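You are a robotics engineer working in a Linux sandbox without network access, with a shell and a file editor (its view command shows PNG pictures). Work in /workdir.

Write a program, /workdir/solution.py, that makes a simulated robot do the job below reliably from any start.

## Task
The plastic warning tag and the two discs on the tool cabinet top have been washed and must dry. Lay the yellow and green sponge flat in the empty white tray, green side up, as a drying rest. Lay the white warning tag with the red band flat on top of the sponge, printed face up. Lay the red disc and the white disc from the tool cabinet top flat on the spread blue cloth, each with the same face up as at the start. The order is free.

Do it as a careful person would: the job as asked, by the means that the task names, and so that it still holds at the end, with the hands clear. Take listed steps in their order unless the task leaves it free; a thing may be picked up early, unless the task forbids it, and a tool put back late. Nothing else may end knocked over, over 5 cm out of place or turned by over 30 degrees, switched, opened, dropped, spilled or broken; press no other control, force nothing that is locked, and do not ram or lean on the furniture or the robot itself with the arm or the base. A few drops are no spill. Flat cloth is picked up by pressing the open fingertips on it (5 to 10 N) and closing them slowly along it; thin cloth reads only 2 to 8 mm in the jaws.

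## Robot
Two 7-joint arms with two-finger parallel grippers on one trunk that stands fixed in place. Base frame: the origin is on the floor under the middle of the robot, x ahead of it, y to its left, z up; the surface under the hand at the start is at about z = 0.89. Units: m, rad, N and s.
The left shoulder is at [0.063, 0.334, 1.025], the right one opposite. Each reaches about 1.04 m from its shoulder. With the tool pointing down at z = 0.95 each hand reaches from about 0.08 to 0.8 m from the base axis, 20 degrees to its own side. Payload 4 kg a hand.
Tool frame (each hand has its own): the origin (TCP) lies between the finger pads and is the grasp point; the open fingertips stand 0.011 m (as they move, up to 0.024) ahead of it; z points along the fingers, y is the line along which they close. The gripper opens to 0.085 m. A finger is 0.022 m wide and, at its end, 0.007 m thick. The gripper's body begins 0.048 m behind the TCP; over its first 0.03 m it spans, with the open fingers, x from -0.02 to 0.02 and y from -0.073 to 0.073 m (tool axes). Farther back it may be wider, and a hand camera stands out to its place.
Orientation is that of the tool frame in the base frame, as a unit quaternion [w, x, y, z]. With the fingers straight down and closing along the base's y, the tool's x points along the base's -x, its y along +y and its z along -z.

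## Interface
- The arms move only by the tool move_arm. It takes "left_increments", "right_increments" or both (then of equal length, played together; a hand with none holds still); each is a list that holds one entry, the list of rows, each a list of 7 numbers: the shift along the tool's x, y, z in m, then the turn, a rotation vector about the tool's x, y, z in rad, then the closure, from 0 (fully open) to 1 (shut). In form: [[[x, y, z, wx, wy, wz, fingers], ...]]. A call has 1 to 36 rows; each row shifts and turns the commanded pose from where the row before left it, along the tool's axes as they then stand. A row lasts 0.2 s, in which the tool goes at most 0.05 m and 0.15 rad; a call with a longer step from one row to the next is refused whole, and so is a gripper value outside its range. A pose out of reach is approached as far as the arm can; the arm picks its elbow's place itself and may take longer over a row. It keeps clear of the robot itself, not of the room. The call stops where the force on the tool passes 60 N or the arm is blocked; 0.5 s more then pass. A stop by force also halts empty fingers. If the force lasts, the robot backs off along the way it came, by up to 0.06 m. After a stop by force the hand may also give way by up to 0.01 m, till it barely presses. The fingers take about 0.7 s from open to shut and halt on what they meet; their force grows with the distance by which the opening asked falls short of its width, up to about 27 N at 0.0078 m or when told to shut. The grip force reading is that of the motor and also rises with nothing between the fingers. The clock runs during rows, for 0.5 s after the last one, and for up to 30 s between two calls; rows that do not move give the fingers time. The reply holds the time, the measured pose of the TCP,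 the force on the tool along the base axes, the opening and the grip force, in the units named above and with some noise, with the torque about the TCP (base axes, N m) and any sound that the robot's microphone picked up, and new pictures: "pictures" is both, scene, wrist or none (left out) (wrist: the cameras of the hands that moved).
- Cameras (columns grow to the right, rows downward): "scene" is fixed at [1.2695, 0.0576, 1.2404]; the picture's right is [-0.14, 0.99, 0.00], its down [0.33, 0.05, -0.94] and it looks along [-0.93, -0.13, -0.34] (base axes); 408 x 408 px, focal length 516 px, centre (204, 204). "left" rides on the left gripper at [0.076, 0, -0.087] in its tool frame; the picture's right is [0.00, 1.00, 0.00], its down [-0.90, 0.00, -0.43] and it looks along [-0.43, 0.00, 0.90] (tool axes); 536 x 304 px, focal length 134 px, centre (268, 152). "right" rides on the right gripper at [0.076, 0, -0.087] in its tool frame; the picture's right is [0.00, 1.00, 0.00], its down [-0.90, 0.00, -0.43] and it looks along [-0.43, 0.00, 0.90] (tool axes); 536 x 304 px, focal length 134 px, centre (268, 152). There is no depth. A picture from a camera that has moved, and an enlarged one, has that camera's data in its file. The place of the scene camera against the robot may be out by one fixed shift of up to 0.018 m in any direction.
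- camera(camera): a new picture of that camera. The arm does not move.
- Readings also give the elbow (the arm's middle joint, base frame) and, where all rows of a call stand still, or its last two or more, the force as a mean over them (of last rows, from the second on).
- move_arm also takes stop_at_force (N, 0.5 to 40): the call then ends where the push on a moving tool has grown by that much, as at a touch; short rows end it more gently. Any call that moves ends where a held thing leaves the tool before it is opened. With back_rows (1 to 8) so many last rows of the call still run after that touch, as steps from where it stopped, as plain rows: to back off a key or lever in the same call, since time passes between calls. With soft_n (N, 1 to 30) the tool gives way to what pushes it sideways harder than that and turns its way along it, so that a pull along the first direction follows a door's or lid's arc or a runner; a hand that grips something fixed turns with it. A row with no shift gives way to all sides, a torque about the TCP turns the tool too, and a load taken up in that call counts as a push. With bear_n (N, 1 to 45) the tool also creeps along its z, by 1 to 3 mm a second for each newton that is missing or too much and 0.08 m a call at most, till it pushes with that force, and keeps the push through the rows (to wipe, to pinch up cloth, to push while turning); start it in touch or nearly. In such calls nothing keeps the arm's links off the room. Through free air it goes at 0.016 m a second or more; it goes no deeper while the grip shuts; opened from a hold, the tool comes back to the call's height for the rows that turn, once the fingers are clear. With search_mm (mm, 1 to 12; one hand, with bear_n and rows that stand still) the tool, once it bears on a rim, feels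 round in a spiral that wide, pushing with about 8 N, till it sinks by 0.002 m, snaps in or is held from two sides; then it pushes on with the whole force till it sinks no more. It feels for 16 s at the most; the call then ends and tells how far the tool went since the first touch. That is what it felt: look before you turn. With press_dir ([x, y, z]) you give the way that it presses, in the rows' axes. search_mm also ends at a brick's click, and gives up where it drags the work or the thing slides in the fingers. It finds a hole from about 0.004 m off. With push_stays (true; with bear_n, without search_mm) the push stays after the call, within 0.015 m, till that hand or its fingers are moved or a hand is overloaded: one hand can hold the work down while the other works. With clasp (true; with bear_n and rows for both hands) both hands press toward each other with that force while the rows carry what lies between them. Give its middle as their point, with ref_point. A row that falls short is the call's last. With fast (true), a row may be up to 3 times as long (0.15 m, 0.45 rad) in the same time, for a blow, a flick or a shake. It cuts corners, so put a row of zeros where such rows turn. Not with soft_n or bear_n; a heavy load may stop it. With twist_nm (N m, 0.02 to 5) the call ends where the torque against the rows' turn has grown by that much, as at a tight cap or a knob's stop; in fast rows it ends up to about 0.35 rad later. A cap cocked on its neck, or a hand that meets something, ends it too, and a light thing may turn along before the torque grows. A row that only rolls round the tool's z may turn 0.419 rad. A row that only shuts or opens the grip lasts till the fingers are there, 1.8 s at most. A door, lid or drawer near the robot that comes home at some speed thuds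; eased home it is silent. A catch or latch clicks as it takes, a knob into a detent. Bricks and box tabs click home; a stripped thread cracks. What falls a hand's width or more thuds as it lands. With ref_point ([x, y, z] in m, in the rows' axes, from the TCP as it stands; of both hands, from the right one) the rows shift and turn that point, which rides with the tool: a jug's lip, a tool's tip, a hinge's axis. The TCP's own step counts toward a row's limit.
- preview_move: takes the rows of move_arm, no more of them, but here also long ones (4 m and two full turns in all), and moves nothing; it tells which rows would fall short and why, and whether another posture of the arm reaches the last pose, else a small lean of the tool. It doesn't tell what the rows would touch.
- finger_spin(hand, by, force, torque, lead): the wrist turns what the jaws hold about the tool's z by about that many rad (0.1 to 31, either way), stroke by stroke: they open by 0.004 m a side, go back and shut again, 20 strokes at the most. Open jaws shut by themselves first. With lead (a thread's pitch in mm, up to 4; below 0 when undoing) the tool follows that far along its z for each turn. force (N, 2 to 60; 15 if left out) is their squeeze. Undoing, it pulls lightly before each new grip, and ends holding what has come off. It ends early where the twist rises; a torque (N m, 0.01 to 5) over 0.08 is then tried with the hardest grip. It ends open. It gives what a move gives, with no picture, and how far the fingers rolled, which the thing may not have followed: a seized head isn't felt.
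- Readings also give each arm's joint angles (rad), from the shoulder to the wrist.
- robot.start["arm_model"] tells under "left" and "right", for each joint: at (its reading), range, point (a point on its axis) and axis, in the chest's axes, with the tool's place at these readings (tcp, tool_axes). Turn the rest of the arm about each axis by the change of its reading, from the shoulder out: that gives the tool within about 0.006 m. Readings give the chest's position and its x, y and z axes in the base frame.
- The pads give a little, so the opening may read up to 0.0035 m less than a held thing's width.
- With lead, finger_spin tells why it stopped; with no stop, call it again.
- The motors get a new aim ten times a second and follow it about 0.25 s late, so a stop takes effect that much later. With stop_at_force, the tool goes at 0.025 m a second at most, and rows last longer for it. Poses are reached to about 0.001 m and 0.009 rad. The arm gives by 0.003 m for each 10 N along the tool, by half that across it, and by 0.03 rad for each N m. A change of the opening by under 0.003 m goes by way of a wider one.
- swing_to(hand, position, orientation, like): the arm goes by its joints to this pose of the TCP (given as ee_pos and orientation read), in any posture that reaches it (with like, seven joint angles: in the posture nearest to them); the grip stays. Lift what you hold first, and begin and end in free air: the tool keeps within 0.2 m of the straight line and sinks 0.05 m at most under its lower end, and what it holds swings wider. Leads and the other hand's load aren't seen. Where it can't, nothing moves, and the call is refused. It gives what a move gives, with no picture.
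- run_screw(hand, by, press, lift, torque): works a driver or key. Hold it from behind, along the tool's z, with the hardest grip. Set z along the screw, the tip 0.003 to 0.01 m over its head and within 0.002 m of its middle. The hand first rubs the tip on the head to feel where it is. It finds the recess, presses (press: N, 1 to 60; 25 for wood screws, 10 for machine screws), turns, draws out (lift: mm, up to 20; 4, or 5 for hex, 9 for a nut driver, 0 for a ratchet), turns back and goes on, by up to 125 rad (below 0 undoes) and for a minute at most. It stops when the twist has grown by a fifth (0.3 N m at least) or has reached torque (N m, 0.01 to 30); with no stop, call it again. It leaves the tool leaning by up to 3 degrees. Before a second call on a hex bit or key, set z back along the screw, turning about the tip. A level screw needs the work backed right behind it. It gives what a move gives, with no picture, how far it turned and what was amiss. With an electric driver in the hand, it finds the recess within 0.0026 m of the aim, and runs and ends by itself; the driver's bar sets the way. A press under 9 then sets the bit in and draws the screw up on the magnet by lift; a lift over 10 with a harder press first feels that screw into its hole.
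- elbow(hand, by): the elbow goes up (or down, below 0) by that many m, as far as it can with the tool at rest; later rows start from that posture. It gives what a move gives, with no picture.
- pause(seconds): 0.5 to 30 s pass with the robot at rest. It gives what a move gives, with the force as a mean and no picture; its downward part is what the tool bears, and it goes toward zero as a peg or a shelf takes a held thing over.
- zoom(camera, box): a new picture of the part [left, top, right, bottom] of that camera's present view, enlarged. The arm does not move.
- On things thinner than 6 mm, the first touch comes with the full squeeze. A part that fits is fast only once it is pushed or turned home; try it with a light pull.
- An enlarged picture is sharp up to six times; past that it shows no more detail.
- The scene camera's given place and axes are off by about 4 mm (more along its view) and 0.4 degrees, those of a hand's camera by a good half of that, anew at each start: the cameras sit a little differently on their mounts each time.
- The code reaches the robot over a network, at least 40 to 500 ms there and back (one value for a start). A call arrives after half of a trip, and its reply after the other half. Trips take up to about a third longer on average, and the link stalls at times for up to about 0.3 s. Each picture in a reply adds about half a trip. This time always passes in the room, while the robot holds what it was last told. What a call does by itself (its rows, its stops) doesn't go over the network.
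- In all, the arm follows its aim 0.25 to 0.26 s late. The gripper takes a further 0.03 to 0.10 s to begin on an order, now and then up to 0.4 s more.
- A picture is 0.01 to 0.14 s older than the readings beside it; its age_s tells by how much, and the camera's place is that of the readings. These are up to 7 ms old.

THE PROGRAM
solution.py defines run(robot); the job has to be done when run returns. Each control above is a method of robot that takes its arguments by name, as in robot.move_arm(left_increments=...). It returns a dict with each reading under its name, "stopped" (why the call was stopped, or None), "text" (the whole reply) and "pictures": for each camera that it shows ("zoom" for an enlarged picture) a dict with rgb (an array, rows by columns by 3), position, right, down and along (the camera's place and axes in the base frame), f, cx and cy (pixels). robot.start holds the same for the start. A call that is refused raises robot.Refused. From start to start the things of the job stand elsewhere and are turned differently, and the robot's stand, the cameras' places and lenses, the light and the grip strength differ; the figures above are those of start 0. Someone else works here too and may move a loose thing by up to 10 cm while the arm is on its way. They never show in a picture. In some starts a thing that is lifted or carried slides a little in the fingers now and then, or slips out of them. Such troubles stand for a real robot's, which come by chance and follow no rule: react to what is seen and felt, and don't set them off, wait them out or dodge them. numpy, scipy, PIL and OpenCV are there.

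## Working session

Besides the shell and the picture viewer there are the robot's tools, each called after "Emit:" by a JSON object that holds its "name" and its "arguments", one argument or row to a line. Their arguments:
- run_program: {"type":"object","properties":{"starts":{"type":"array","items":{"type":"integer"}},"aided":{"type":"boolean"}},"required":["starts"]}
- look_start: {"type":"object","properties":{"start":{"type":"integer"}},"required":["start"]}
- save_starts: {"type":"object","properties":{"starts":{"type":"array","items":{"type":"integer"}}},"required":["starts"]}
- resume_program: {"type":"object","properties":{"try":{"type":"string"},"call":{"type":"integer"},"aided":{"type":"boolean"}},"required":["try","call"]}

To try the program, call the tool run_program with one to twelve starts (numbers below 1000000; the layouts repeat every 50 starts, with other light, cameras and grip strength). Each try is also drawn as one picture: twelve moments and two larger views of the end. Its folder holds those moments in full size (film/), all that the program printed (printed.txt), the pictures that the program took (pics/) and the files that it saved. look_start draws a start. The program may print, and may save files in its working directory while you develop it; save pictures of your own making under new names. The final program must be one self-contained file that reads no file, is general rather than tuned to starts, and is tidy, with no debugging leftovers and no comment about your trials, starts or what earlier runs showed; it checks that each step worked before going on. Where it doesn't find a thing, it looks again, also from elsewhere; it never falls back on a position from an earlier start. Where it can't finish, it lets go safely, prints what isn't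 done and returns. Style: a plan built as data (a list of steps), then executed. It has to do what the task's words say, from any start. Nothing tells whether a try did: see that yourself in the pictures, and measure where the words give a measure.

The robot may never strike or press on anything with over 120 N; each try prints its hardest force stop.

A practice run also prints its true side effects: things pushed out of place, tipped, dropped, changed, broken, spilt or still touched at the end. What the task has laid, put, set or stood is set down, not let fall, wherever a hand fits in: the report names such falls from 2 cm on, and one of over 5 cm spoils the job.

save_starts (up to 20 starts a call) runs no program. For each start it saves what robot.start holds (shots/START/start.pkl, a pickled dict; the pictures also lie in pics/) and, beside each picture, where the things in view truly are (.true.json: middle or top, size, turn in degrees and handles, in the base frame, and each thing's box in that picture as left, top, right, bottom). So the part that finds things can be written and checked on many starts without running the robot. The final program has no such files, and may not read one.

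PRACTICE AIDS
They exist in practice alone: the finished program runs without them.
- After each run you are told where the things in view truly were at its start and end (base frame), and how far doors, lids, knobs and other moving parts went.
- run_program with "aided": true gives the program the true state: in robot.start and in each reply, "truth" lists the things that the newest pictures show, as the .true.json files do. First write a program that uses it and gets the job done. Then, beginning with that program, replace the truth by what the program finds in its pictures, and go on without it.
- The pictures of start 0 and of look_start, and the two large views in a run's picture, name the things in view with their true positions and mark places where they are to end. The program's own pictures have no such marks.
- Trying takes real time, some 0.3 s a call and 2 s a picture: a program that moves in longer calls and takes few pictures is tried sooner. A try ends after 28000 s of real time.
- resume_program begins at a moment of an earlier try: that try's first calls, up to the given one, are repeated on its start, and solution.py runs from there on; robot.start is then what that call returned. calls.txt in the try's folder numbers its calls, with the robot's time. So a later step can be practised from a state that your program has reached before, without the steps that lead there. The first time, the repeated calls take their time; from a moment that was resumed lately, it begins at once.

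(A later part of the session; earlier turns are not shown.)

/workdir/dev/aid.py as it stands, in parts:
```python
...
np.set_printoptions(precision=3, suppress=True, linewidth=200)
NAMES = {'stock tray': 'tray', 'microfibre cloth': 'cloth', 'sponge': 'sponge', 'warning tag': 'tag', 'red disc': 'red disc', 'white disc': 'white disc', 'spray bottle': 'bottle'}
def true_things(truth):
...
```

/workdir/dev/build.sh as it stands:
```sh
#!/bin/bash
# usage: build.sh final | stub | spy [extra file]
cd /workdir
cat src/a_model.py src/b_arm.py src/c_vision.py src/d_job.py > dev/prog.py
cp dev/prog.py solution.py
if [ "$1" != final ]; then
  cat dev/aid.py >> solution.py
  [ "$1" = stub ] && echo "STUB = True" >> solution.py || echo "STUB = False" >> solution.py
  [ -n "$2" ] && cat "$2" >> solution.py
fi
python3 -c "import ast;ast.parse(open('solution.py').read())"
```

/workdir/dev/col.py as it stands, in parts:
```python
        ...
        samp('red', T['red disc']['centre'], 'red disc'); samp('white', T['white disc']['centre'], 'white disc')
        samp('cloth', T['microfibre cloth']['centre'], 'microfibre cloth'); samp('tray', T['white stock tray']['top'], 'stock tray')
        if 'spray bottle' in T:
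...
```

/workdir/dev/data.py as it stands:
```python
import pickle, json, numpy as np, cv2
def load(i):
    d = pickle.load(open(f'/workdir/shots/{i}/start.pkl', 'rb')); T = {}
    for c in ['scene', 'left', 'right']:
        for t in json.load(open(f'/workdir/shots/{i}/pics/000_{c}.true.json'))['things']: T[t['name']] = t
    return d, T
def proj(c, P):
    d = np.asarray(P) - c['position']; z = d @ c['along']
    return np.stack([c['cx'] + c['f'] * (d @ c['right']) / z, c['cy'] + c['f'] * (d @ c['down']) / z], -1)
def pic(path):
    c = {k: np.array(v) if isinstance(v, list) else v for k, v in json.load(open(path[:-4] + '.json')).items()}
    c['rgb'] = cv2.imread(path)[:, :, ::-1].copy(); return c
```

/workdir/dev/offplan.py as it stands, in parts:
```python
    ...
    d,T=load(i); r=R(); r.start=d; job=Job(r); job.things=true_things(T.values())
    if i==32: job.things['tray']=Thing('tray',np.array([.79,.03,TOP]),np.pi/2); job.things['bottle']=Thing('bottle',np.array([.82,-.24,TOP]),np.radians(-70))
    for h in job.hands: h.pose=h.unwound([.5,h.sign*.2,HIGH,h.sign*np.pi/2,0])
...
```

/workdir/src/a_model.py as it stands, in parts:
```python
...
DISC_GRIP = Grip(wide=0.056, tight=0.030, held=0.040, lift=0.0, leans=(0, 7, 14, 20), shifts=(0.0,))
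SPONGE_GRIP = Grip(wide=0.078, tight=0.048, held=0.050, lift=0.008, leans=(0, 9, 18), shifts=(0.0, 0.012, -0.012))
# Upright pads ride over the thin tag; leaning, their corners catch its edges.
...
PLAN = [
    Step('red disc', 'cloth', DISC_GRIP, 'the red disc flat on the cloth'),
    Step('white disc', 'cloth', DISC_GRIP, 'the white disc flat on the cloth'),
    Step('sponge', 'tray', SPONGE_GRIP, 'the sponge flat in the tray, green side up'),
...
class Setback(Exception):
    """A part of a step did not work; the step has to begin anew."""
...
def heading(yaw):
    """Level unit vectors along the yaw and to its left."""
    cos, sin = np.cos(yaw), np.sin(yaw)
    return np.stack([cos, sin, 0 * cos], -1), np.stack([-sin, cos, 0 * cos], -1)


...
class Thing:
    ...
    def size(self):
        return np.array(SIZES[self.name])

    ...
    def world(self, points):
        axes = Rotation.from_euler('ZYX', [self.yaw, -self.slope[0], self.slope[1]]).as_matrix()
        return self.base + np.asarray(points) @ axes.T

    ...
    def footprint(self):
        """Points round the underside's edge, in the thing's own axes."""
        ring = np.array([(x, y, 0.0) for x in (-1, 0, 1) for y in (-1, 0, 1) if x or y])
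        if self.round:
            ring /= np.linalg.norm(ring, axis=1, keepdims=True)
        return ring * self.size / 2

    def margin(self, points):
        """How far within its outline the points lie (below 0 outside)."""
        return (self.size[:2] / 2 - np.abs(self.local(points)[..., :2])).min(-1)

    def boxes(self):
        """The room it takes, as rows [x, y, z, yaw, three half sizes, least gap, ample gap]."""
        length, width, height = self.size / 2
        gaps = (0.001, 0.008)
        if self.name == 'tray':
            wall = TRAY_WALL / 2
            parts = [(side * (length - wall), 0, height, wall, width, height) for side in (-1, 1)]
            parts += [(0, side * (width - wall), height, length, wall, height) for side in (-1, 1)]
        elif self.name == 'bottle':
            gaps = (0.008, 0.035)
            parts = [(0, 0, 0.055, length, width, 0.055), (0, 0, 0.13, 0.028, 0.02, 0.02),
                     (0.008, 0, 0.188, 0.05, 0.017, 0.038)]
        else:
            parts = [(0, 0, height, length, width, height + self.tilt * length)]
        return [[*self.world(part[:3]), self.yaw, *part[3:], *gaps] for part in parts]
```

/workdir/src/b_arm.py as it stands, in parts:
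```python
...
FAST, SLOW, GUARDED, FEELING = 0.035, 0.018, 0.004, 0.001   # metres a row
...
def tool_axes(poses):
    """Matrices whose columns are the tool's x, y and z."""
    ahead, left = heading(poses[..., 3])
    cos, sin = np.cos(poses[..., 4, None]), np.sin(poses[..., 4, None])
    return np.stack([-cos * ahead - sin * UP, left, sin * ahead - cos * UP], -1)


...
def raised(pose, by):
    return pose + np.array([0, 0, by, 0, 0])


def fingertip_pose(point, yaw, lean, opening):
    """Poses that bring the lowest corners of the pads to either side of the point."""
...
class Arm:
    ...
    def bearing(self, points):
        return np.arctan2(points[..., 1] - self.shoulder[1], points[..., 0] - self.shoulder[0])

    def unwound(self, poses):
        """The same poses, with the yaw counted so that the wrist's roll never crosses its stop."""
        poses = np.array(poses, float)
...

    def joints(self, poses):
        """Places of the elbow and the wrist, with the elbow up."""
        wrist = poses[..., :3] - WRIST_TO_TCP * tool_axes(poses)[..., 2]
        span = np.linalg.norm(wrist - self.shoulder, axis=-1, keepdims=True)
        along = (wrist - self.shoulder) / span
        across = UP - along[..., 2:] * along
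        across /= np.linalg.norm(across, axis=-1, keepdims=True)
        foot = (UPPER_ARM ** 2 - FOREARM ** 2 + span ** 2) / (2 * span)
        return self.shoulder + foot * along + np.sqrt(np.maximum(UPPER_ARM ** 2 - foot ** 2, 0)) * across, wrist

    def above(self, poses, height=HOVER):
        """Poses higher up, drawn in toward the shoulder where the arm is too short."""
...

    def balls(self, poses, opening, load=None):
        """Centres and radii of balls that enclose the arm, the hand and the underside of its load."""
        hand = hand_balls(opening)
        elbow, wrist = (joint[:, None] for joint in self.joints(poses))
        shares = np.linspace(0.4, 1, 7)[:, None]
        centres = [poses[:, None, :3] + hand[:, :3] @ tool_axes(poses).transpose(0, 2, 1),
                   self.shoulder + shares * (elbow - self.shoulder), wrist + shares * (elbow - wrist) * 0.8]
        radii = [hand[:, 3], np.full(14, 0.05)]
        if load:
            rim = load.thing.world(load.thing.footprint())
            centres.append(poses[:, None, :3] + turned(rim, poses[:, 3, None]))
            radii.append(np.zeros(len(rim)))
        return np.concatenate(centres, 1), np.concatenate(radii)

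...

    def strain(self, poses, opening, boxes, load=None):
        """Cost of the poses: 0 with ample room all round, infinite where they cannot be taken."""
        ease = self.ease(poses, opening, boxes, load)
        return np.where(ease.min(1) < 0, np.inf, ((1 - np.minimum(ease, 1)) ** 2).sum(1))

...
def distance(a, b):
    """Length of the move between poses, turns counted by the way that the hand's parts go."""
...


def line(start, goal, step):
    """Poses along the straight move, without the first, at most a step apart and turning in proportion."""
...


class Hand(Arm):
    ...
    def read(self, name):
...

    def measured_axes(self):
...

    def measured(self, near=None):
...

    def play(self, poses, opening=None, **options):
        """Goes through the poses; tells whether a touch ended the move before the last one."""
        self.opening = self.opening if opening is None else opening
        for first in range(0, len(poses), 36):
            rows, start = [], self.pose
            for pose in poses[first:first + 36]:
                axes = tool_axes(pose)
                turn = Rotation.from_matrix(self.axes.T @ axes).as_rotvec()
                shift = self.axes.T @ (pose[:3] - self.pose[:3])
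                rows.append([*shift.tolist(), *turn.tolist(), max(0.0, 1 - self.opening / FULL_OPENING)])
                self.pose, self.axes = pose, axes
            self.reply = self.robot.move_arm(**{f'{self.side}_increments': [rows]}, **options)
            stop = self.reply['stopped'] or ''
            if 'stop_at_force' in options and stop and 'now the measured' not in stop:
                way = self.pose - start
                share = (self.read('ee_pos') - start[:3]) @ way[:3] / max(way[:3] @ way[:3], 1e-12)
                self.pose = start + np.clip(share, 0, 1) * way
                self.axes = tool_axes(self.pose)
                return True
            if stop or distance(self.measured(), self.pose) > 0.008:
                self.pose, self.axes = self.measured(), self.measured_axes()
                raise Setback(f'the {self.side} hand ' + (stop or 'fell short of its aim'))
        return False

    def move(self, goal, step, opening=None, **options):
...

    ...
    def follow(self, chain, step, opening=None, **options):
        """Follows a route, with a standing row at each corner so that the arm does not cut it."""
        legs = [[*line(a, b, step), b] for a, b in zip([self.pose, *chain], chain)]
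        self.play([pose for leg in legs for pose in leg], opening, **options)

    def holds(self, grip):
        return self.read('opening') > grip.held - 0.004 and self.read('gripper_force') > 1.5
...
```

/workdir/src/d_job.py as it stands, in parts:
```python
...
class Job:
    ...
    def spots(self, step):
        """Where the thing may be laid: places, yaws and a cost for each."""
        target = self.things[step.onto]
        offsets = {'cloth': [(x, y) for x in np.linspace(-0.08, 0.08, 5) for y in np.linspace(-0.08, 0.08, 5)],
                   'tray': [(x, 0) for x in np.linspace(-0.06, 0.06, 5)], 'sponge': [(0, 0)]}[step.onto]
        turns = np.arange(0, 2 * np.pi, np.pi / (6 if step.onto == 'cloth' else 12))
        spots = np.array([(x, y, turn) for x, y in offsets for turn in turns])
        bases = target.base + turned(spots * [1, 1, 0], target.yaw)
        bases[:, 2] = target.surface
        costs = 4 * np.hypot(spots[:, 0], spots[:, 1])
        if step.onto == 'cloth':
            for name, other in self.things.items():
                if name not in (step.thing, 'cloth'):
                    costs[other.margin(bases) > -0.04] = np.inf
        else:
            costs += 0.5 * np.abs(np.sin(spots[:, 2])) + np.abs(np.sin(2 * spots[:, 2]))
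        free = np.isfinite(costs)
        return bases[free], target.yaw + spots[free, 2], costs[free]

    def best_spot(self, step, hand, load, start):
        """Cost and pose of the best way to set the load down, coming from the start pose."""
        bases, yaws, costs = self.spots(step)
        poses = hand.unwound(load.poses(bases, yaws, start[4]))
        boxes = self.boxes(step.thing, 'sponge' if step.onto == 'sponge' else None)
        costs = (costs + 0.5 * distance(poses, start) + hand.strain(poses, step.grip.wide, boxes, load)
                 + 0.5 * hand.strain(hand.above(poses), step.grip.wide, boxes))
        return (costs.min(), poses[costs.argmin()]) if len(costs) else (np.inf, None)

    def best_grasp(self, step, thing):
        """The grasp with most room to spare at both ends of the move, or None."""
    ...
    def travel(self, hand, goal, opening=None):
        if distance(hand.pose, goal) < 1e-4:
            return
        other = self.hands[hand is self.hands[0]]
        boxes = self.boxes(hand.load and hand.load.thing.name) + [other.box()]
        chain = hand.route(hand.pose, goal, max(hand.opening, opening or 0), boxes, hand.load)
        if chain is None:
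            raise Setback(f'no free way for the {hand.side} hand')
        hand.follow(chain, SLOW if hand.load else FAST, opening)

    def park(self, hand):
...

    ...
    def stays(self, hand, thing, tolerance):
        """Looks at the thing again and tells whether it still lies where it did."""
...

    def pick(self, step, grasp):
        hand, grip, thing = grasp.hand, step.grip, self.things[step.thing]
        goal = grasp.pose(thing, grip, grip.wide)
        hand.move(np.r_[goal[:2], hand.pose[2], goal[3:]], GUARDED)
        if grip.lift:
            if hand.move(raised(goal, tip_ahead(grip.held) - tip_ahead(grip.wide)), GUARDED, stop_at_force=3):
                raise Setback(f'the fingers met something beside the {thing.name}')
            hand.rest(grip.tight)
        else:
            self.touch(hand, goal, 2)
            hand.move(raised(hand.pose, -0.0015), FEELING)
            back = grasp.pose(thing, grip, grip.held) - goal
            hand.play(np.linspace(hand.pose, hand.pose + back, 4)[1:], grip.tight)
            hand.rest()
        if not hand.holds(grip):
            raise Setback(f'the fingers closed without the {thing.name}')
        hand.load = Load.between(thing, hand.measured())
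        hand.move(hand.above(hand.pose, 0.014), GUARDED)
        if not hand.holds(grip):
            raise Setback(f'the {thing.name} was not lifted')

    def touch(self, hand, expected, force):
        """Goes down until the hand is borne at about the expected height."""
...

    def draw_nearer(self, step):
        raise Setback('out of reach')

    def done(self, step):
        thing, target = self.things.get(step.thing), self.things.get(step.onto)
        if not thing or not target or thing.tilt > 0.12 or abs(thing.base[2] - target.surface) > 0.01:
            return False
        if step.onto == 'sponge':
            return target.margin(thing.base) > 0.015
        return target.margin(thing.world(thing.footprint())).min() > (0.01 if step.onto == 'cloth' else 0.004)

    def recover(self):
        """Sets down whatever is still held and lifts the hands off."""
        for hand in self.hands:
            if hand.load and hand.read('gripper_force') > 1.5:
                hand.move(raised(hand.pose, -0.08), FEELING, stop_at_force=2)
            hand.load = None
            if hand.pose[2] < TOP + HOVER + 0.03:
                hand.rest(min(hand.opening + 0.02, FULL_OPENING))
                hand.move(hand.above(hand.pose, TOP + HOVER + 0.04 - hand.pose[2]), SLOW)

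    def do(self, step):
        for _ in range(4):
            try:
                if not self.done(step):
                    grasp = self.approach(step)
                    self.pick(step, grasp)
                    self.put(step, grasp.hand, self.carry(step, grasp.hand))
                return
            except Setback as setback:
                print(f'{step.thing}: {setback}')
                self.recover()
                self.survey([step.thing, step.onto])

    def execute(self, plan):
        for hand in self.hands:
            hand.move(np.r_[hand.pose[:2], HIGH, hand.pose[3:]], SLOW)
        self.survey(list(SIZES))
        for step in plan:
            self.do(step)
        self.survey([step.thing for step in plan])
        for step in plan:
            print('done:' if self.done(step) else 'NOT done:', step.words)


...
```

View /workdir/pics/s.png

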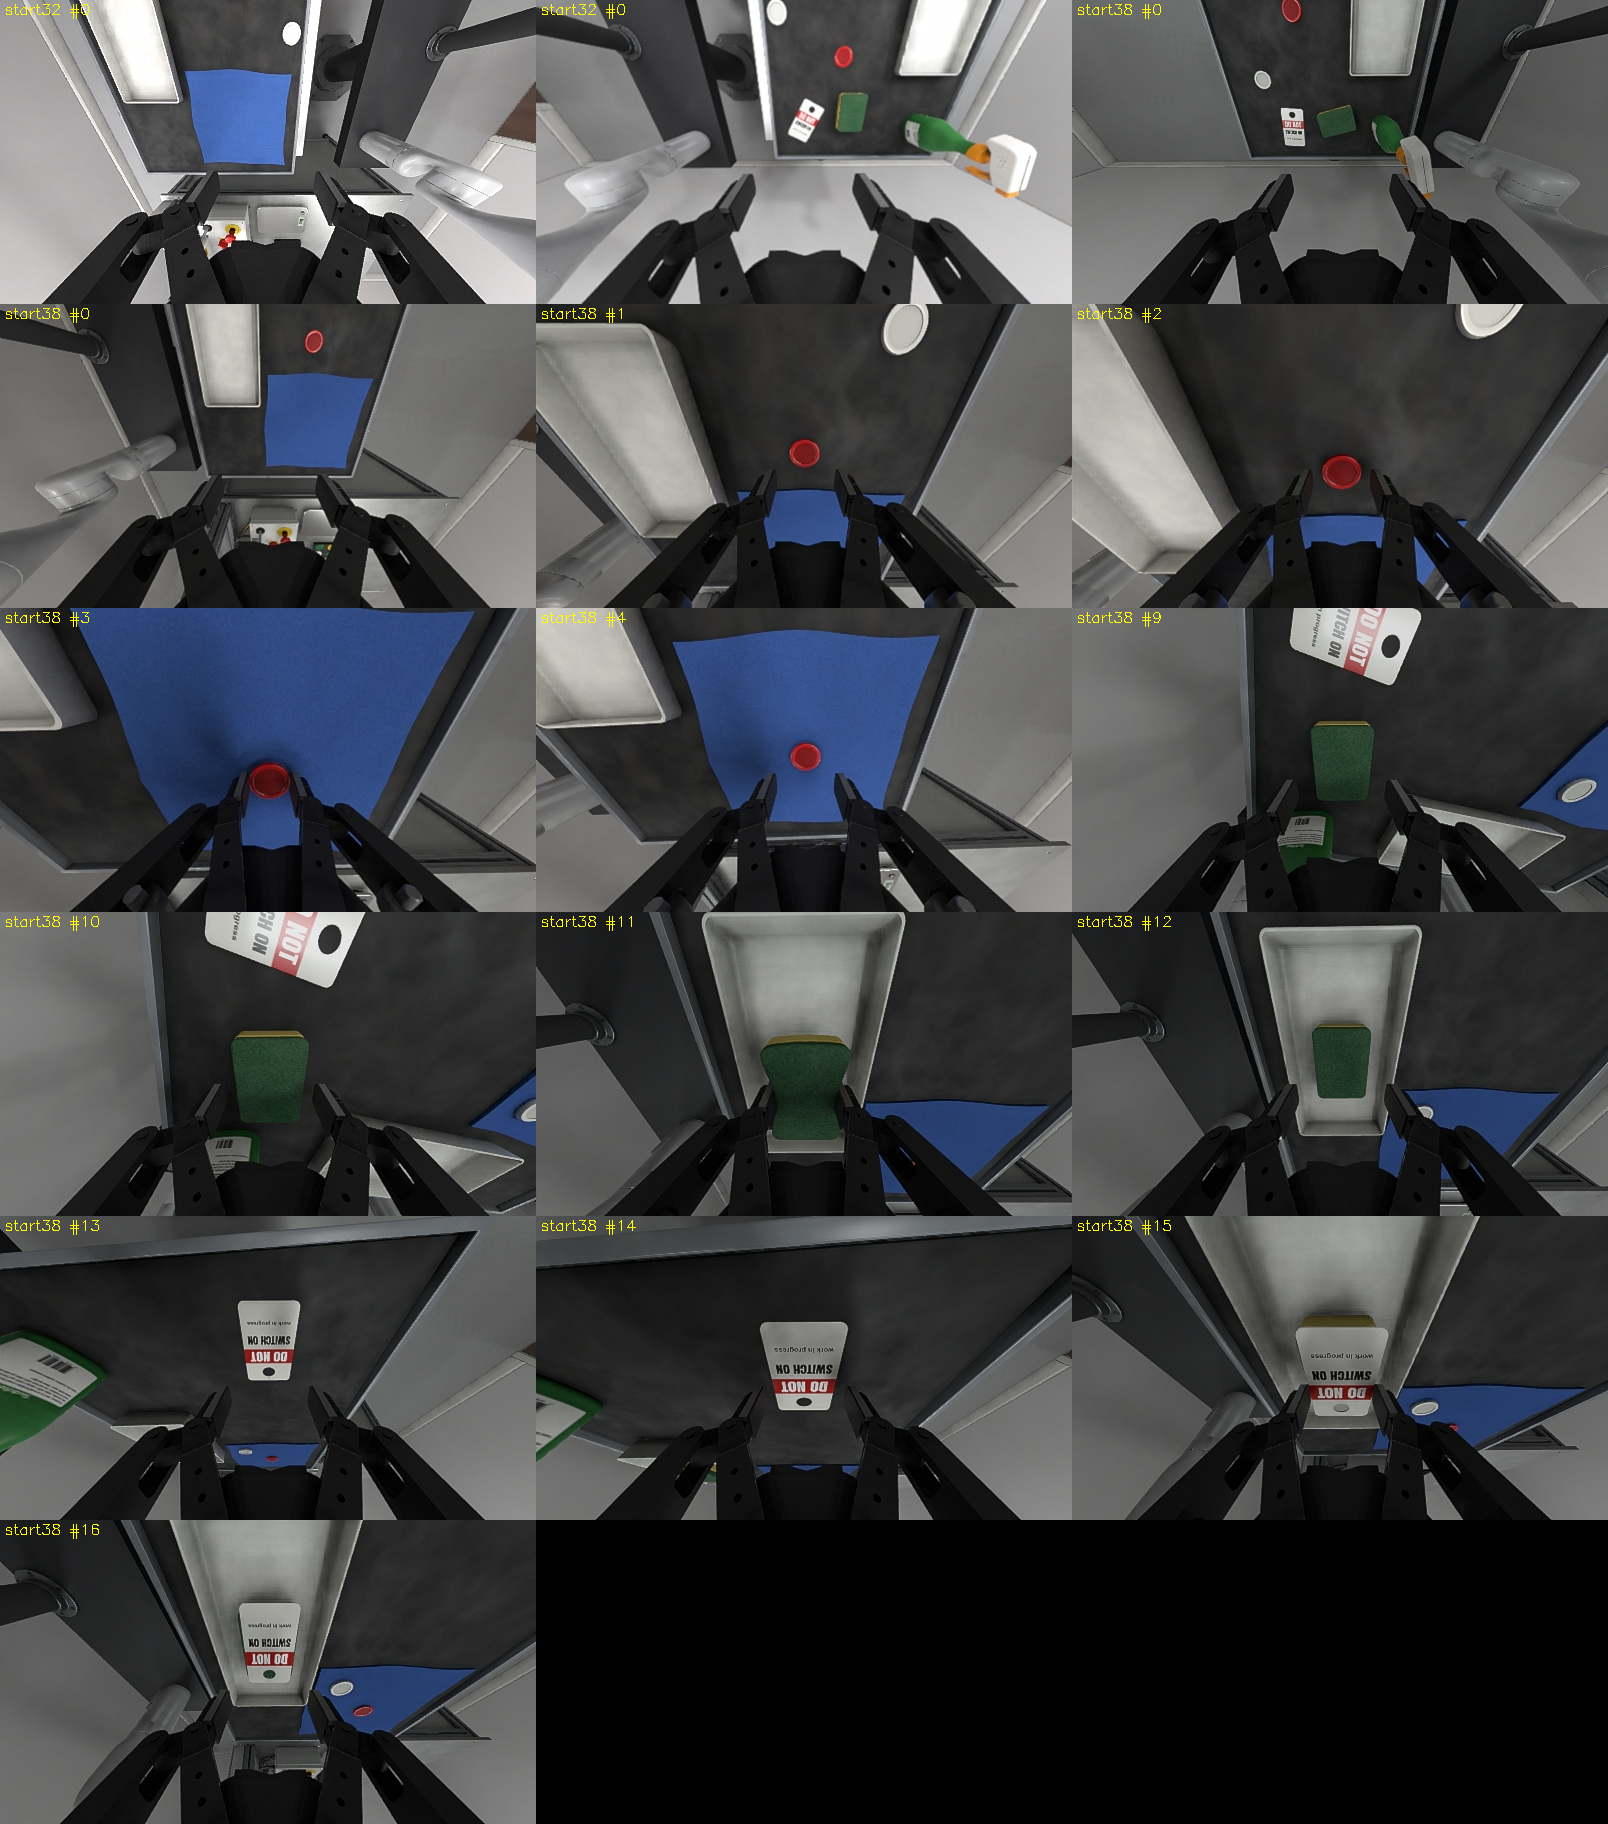

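```bash
cd /workdir && sed -n '60,75p' runs/010_start32/log.txt | cut -c1-200 | sed 's/  */ /g'; python3 - <<'E'
import sys,pickle; sys.path.insert(0,'dev')
from data import *
names={}
for i in range(40):
    d,T=load(i)
    for k,v in T.items():
        if k not in('sponge','warning tag','red disc','white disc','microfibre cloth','spray bottle','stock tray','white stock tray','spray bottle trigger'): names.setdefault(k,[]).append((i,v.get('centre')))
for k,v in names.items(): print(k,len(v),v[:4])
# rim height / wall: ortho views from the survey
S=pickle.load(open('runs/010_start38/shots.pkl','rb'))
out=[]
for z in (0.89,):
  for p in S[0]['pics']+S[13]['pics']:
    p={k:np.array(v) if isinstance(v,list) else v for k,v in p.items()}
    x,y=np.meshgrid(np.arange(.95,.2,-.002),np.arange(.6,-.6,-.002),indexing='ij')
    P=np.stack([x,y,0*x+z],-1); m=proj(p,P).astype(np.float32)-.5; m[((P-p['position'])@p['along'])<.01]=-1
    im=cv2.remap(p['rgb'],m[...,0],m[...,1],cv2.INTER_LINEAR)
    for k in np.arange(-.5,.51,.1): u=int((.6-k)/.002); cv2.line(im,(u,0),(u,8),(255,255,0)); cv2.putText(im,f'{k:.1f}',(u-12,20),0,.35,(255,255,0))
    for k in np.arange(.3,.91,.1): v=int((.95-k)/.002); cv2.line(im,(0,v),(8,v),(255,255,0)); cv2.putText(im,f'{k:.1f}',(10,v+4),0,.35,(255,255,0))
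    out.append(im)
cv2.imwrite('pics/o.png',np.hstack(out)[...,::-1])
E
```

```text
 78 t=140.1 travel<survey r n= 8 [ 0.501 -0.2 1.188 4.711 -0.008] e [ 1 0 -2 -1 -8] roll 3 F [-0.4 -0.2 -0.5] w 0.0848 g 0.0 el [ 13 -35 0] q7 1.18 
 81 t=143.8 travel<park l n= 9 [ 0.325 0.381 1.191 1.576 -0. ] e [-6 1 1 6 0] roll -3 F [ 0.2 -0.1 0.2] w 0.0854 g 0.0 el [-4 13 1] q7 1.72 
 82 t=146.4 travel<approach r n= 9 [ 0.626 -0.181 0.972 4.695 -0.321] e [ 0 4 -3 5 -7] roll 0 F [-0.5 -0.2 -0.3] w 0.078 g 0.1 el [ 9 -62 -11] q7 1.37 
 84 t=149.0 approach r n= 7 [ 0.625 -0.181 0.946 4.695 -0.32 ] e [-1 3 0 5 -5] roll 1 F [-0.6 -0.3 -1.3] w 0.078 g 0.1 el [ 7 -64 -12] q7 1.38 
 86 t=150.4 pick r n= 1 [ 0.626 -0.181 0.947 4.695 -0.32 ] e [ 0 3 0 5 -5] roll 1 F [ 0. -0. -0.1] w 0.078 g 0.1 el [ 7 -64 -12] q7 1.38 
 87 t=152.6 pick r n= 7 [ 0.625 -0.182 0.922 4.695 -0.32 ] e [-1 2 0 5 -5] roll 1 F [ 0.6 -0.1 0.3] w 0.078 g 0.1 el [ 9 -68 -10] q7 1.39 
 88 t=154.4 pick r n= 3 [ 0.626 -0.182 0.924 4.694 -0.321] e [ 0 2 2 4 -7] roll 6 F [-0.1 -0.1 2.2] w 0.0494 g 5.5 el [ 9 -65 -9] q7 1.39 
 89 t=156.5 pick r n= 4 [ 0.626 -0.182 0.935 4.695 -0.32 ] e [ 0 2 -1 4 -5] roll 4 F [-0.9 -0.2 -0.5] w 0.0502 g 3.8 el [ 7 -64 -8] q7 1.38 
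 90 t=159.8 recover r n=36 [ 0.625 -0.182 0.926 4.695 -0.32 ] e [-1 2 26 4 -5] roll 4 F [-0.2 0.1 1.1] w 0.0493 g 4.7 el [ 7 -65 -11] q7 1.39 stopped in row 13 (right hand): the forc
 91 t=161.4 recover r n= 3 [ 0.626 -0.181 0.926 4.695 -0.32 ] e [ 0 3 0 4 -5] roll 4 F [-0.1 0.2 0.3] w 0.0684 g 0.1 el [ 7 -66 -10] q7 1.39 
 92 t=163.0 recover r n= 4 [ 0.626 -0.181 0.99 4.695 -0.32 ] e [ 0 4 0 4 -5] roll 4 F [ 0.2 -0.2 -0.7] w 0.0684 g 0.0 el [ 9 -59 -8] q7 1.36 
 93 t=165.7 travel<survey l n= 9 [0.493 0.199 1.192 1.576 0.001] e [-7 -1 2 6 1] roll -1 F [0.8 0.4 0.6] w 0.0854 g 0.1 el [ 0 0 -1] q7 1.29 
 94 t=168.1 travel<survey r n= 8 [ 0.5 -0.198 1.19 4.715 -0.006] e [ 0 2 0 3 -6] roll 6 F [0.2 1. 0.7] w 0.0853 g 0.0 el [ 13 -35 0] q7 1.18 
 97 t=171.9 travel<park l n= 9 [ 0.321 0.38 1.19 1.576 -0. ] e [-9 0 0 6 0] roll -3 F [0.2 0.9 0.5] w 0.0854 g 0.1 el [-3 11 1] q7 1.72 
 98 t=174.7 travel<survey l n= 9 [0.503 0.201 1.189 1.568 0.003] e [ 3 1 -1 -3 3] roll 0 F [ 0.2 -0.6 0.4] w 0.0854 g 0.1 el [0 2 2] q7 1.30 
101 t=178.2 travel<park l n= 9 [0.333 0.383 1.191 1.569 0.001] e [ 3 3 1 -1 1] roll -1 F [ 0.5 -0.8 -0.4] w 0.0854 g 0.1 el [-3 7 0] q7 1.75 
top tool cabinet drawer 18 [(1, [0.653, -0.08, 0.776]), (2, [0.653, 0.02, 0.776]), (6, [0.653, -0.03, 0.776]), (9, [0.653, -0.03, 0.776])]
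```

View /workdir/pics/o.png

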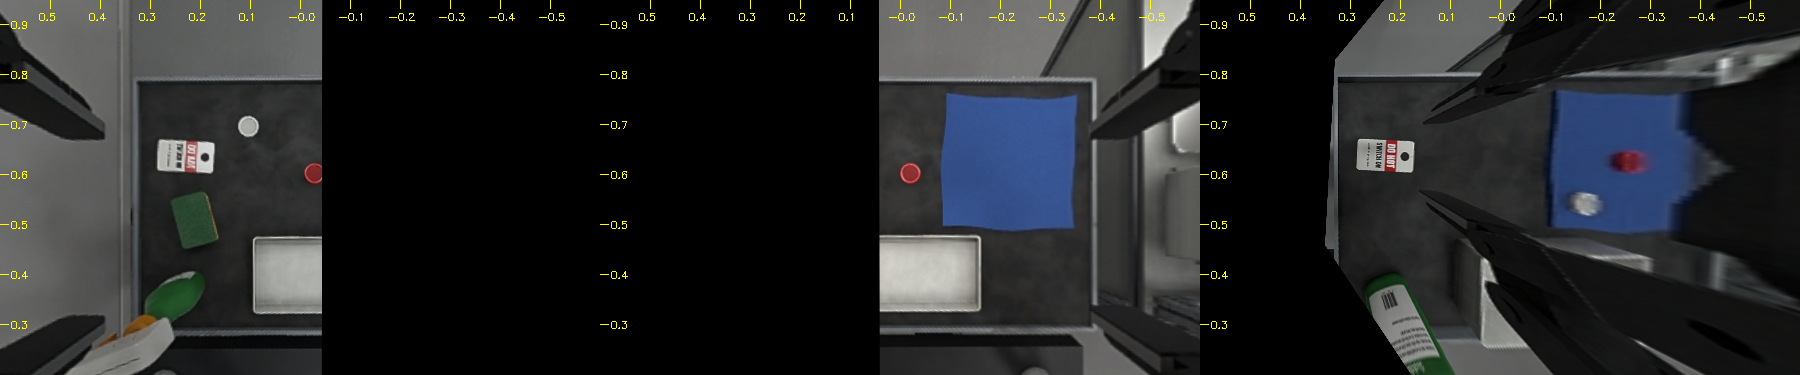

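```bash
cd /workdir && python3 - <<'E'
import re
p='src/a_model.py'; s=open(p).read()
s=s.replace("leans=(0, 9, 18), shifts","leans=(0, 9, 18, 25), shifts")
s=s.replace('''    def boxes(self):
        """The room''','''    def gap(self, other):
        return -max(a.margin(b.world(b.footprint())).max() for a, b in ((self, other), (other, self)))

    def boxes(self):
        """The room''')
open(p,'w').write(s)
p='src/b_arm.py'; s=open(p).read()
s=s.replace('''    def joints(self, poses):
        """Places of the elbow and the wrist, with the elbow up."""''','''    def joints(self, poses, swivel=0.0):
        """Places of the elbow and the wrist, with the elbow up or swivelled aside by that angle."""''')
s=s.replace('''        across /= np.linalg.norm(across, axis=-1, keepdims=True)
''','''        across /= np.linalg.norm(across, axis=-1, keepdims=True)
        across = np.cos(swivel) * across + np.sin(swivel) * np.cross(along, across)
''')
s=s.replace('''        elbow, wrist = (joint[:, None] for joint in self.joints(poses))
        shares = np.linspace(0.4, 1, 7)[:, None]
        centres = [poses[:, None, :3] + hand[:, :3] @ tool_axes(poses).transpose(0, 2, 1),
                   self.shoulder + shares * (elbow - self.shoulder), wrist + shares * (elbow - wrist) * 0.8]
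        radii = [hand[:, 3], np.full(14, 0.05)]
''','''        centres = [poses[:, None, :3] + hand[:, :3] @ tool_axes(poses).transpose(0, 2, 1)]
        radii = [hand[:, 3]]
        for swivel in (-0.4, 0.0, 0.4):
            elbow, wrist = (joint[:, None] for joint in self.joints(poses, swivel))
            centres += [elbow + np.linspace(0, 0.5, 5)[:, None] * (self.shoulder - elbow),
                        elbow + np.linspace(0.2, 0.8, 4)[:, None] * (wrist - elbow)]
            radii.append(np.full(9, 0.05))
''')
s=s.replace('''    def strain(self, poses, opening, boxes, load=None):
        """Cost of the poses: 0 with ample room all round, infinite where they cannot be taken."""
        ease = self.ease(poses, opening, boxes, load)
        return np.where(ease.min(1) < 0, np.inf,''','''    def strain(self, poses, opening, boxes, load=None, least=0.0):
        """Cost of the poses: 0 with ample room all round, infinite where they cannot be taken."""
        ease = self.ease(poses, opening, boxes, load)
        return np.where(ease.min(1) < least, np.inf,''')
s=s.replace('''            if stop or distance(self.measured(), self.pose) > 0.008:
                self.pose, self.axes = self.measured(), self.measured_axes()
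''','''            if stop or distance(self.measured(), self.pose) > 0.015:
                self.settle()
''')
s=s.replace('''    def play(self, poses''','''    def settle(self):
        """Counts on from the measured pose, so that the next move also takes out the arm's error."""
        self.pose, self.axes = self.measured(), self.measured_axes()

    def play(self, poses''')
s=s.replace('''        self.play([pose for leg in legs for pose in leg], opening, **options)
''','''        self.play([pose for leg in legs for pose in leg], opening, **options)
        self.settle()
''')
open(p,'w').write(s)
p='src/d_job.py'; s=open(p).read()
s=s.replace("'tray': [(x, 0) for x in np.linspace(-0.06, 0.06, 5)],","'tray': [(x, y) for x in np.linspace(-0.06, 0.06, 5) for y in (-0.008, 0, 0.008)],\n                  ")
s=s.replace("costs = 4 * np.hypot(spots[:, 0], spots[:, 1])","costs = 4 * np.hypot(spots[:, 0], spots[:, 1] * target.size[0] / target.size[1])")
s=s.replace('''        costs = (costs + 0.5 * distance(poses, start) + hand.strain(poses, step.grip.wide, boxes, load)
                 + 0.5 * hand.strain(hand.above(poses), step.grip.wide, boxes))''','''        least = -0.25 if hand.load else 0.0
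        costs = (costs + 0.5 * distance(poses, start) + hand.strain(poses, step.grip.wide, boxes, load, least)
                 + 0.5 * hand.strain(hand.above(poses), step.grip.wide, boxes, None, least))''')
s=s.replace("if distance(hand.pose, goal) < 1e-4:","if distance(hand.pose, goal) < 0.004:")
s=s.replace('''        goal = grasp.pose(thing, grip, grip.wide)
        hand.move(np.r_''','''        goal = grasp.pose(thing, grip, grip.wide)
        hand.settle()
        hand.move(np.r_''')
s=s.replace('''    def draw_nearer(self, step):
        raise Setback('out of reach')
''','''    def draw_nearer(self, step):
        """Slides a thing that no grasp reaches to a place where one does."""
        thing = self.things[step.thing]
        others = [other for other in self.things.values() if other is not thing]
        needs = [min(0.006, thing.gap(other)) - 0.001 for other in others]
        hand = min(self.hands, key=lambda hand: np.linalg.norm(thing.base - hand.shoulder))
        for length in (0.03, 0.06, 0.10):
            for swing in (0, 0.5, -0.5, 1.0, -1.0, 1.6, -1.6):
                way = -heading(hand.bearing(thing.base) + swing)[0]
                track = [replace(thing, base=thing.base + gone * way) for gone in np.linspace(0, length + 0.015, 9)]
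                free = all(moved.gap(other) > need for moved in track for other, need in zip(others, needs))
                if free and self.best_grasp(step, replace(thing, base=thing.base + length * way)):
                    return self.slide(thing, (length + 0.015) * way)
        raise Setback(f'the {thing.name} is out of reach')

    def slide(self, thing, shift):
        """Presses two fingertips on the thing's top and drags it along."""
        opening = 0.008 if thing.round else 0.026
        yaws, leans = (grid.ravel() for grid in np.meshgrid(np.arange(0, 2 * np.pi, np.pi / 12),
                                                            np.radians([0, 12, -12, 20, -20, 28, -28])))
        point = thing.world([0, 0, thing.size[2]]) + 0.1 * thing.size[1] * shift / np.linalg.norm(shift)
        shift, boxes, options = np.r_[shift, 0, 0], self.boxes(thing.name), []
        for hand in self.hands:
            poses = hand.unwound(fingertip_pose(point, yaws, leans, opening))
            costs = np.abs(leans) + 0.3 * distance(poses, hand.pose) + sum(
                hand.strain(stage, opening, boxes) for stage in (poses, poses + shift, hand.above(poses)))
            options.append((costs.min(), hand, poses[costs.argmin()]))
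        cost, hand, pose = min(options, key=lambda option: option[0])
        if np.isinf(cost):
            raise Setback(f'the {thing.name} is out of reach')
        self.park(self.hands[hand is self.hands[0]])
        self.travel(hand, hand.above(pose), opening)
        if self.stays(hand, thing, 0.008) and not hand.move(raised(pose, 0.008), GUARDED, stop_at_force=4):
            self.touch(hand, pose, 2)
            hand.move(raised(hand.pose, -0.002), FEELING)
            hand.move(hand.pose + shift, GUARDED, stop_at_force=12)
            hand.move(hand.above(hand.pose), SLOW)
            self.stays(hand, thing, np.inf)
''')
s=s.replace('''        for step in plan:
            self.do(step)
''','''        for step in plan:
            if all(self.done(earlier) for earlier in plan if earlier.thing == step.onto):
                self.do(step)
''')
open(p,'w').write(s)
E
dev/build.sh stub; sed -i "s/np.radians(-70))$/np.radians(-70)); /" dev/offplan.py; python3 dev/offplan.py 0 8 16 29 32 39
```

```text
 0 | red r  -7   0 c0.0/0.2 r13 z41 | whi r -14   0 c0.0/0.4 r11 z14 | spo r   0   0 c0.0/0.1 r12 z40 | tag NONE 5.2s
 8 | red r   0   0 c0.0/0.1 r11 z14 | whi r -20   0 c0.0/0.4 r11 z14 | spo l   0   0 c0.0/0.2 r22 z40 | tag l -17   0 c0.0/0.2 r12 z45 3.7s
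16 | red r   0   0 c0.0/0.1 r11 z14 | whi r -14   0 c0.0/0.4 r11 z14 | spo l   0  12 c0.3/0.1 r22 z40 | tag l -17   0 c0.0/0.2 r12 z45 4.0s
29 | red r   0   0 c0.0/0.1 r11 z14 | whi r -20   0 c0.0/0.4 r11 z14 | spo NONE | tag l -17   0 c0.0/0.2 r22 z45 2.2s
32 | red l   0   0 c0.0/0.1 r11 z14 | whi l   0   0 c0.0/0.4 r11 z14 | spo r -25   0 c0.0/0.9 r12 z40 | tag r -20   0 c0.0/1.3 r12 z45 3.3s
39 | red r   0   0 c0.0/0.1 r11 z14 | whi l   0   0 c0.0/0.6 r21 z14 | spo l   0  12 c0.0/0.1 r12 z40 | tag l -17   0 c0.0/0.2 r12 z45 3.2s
```

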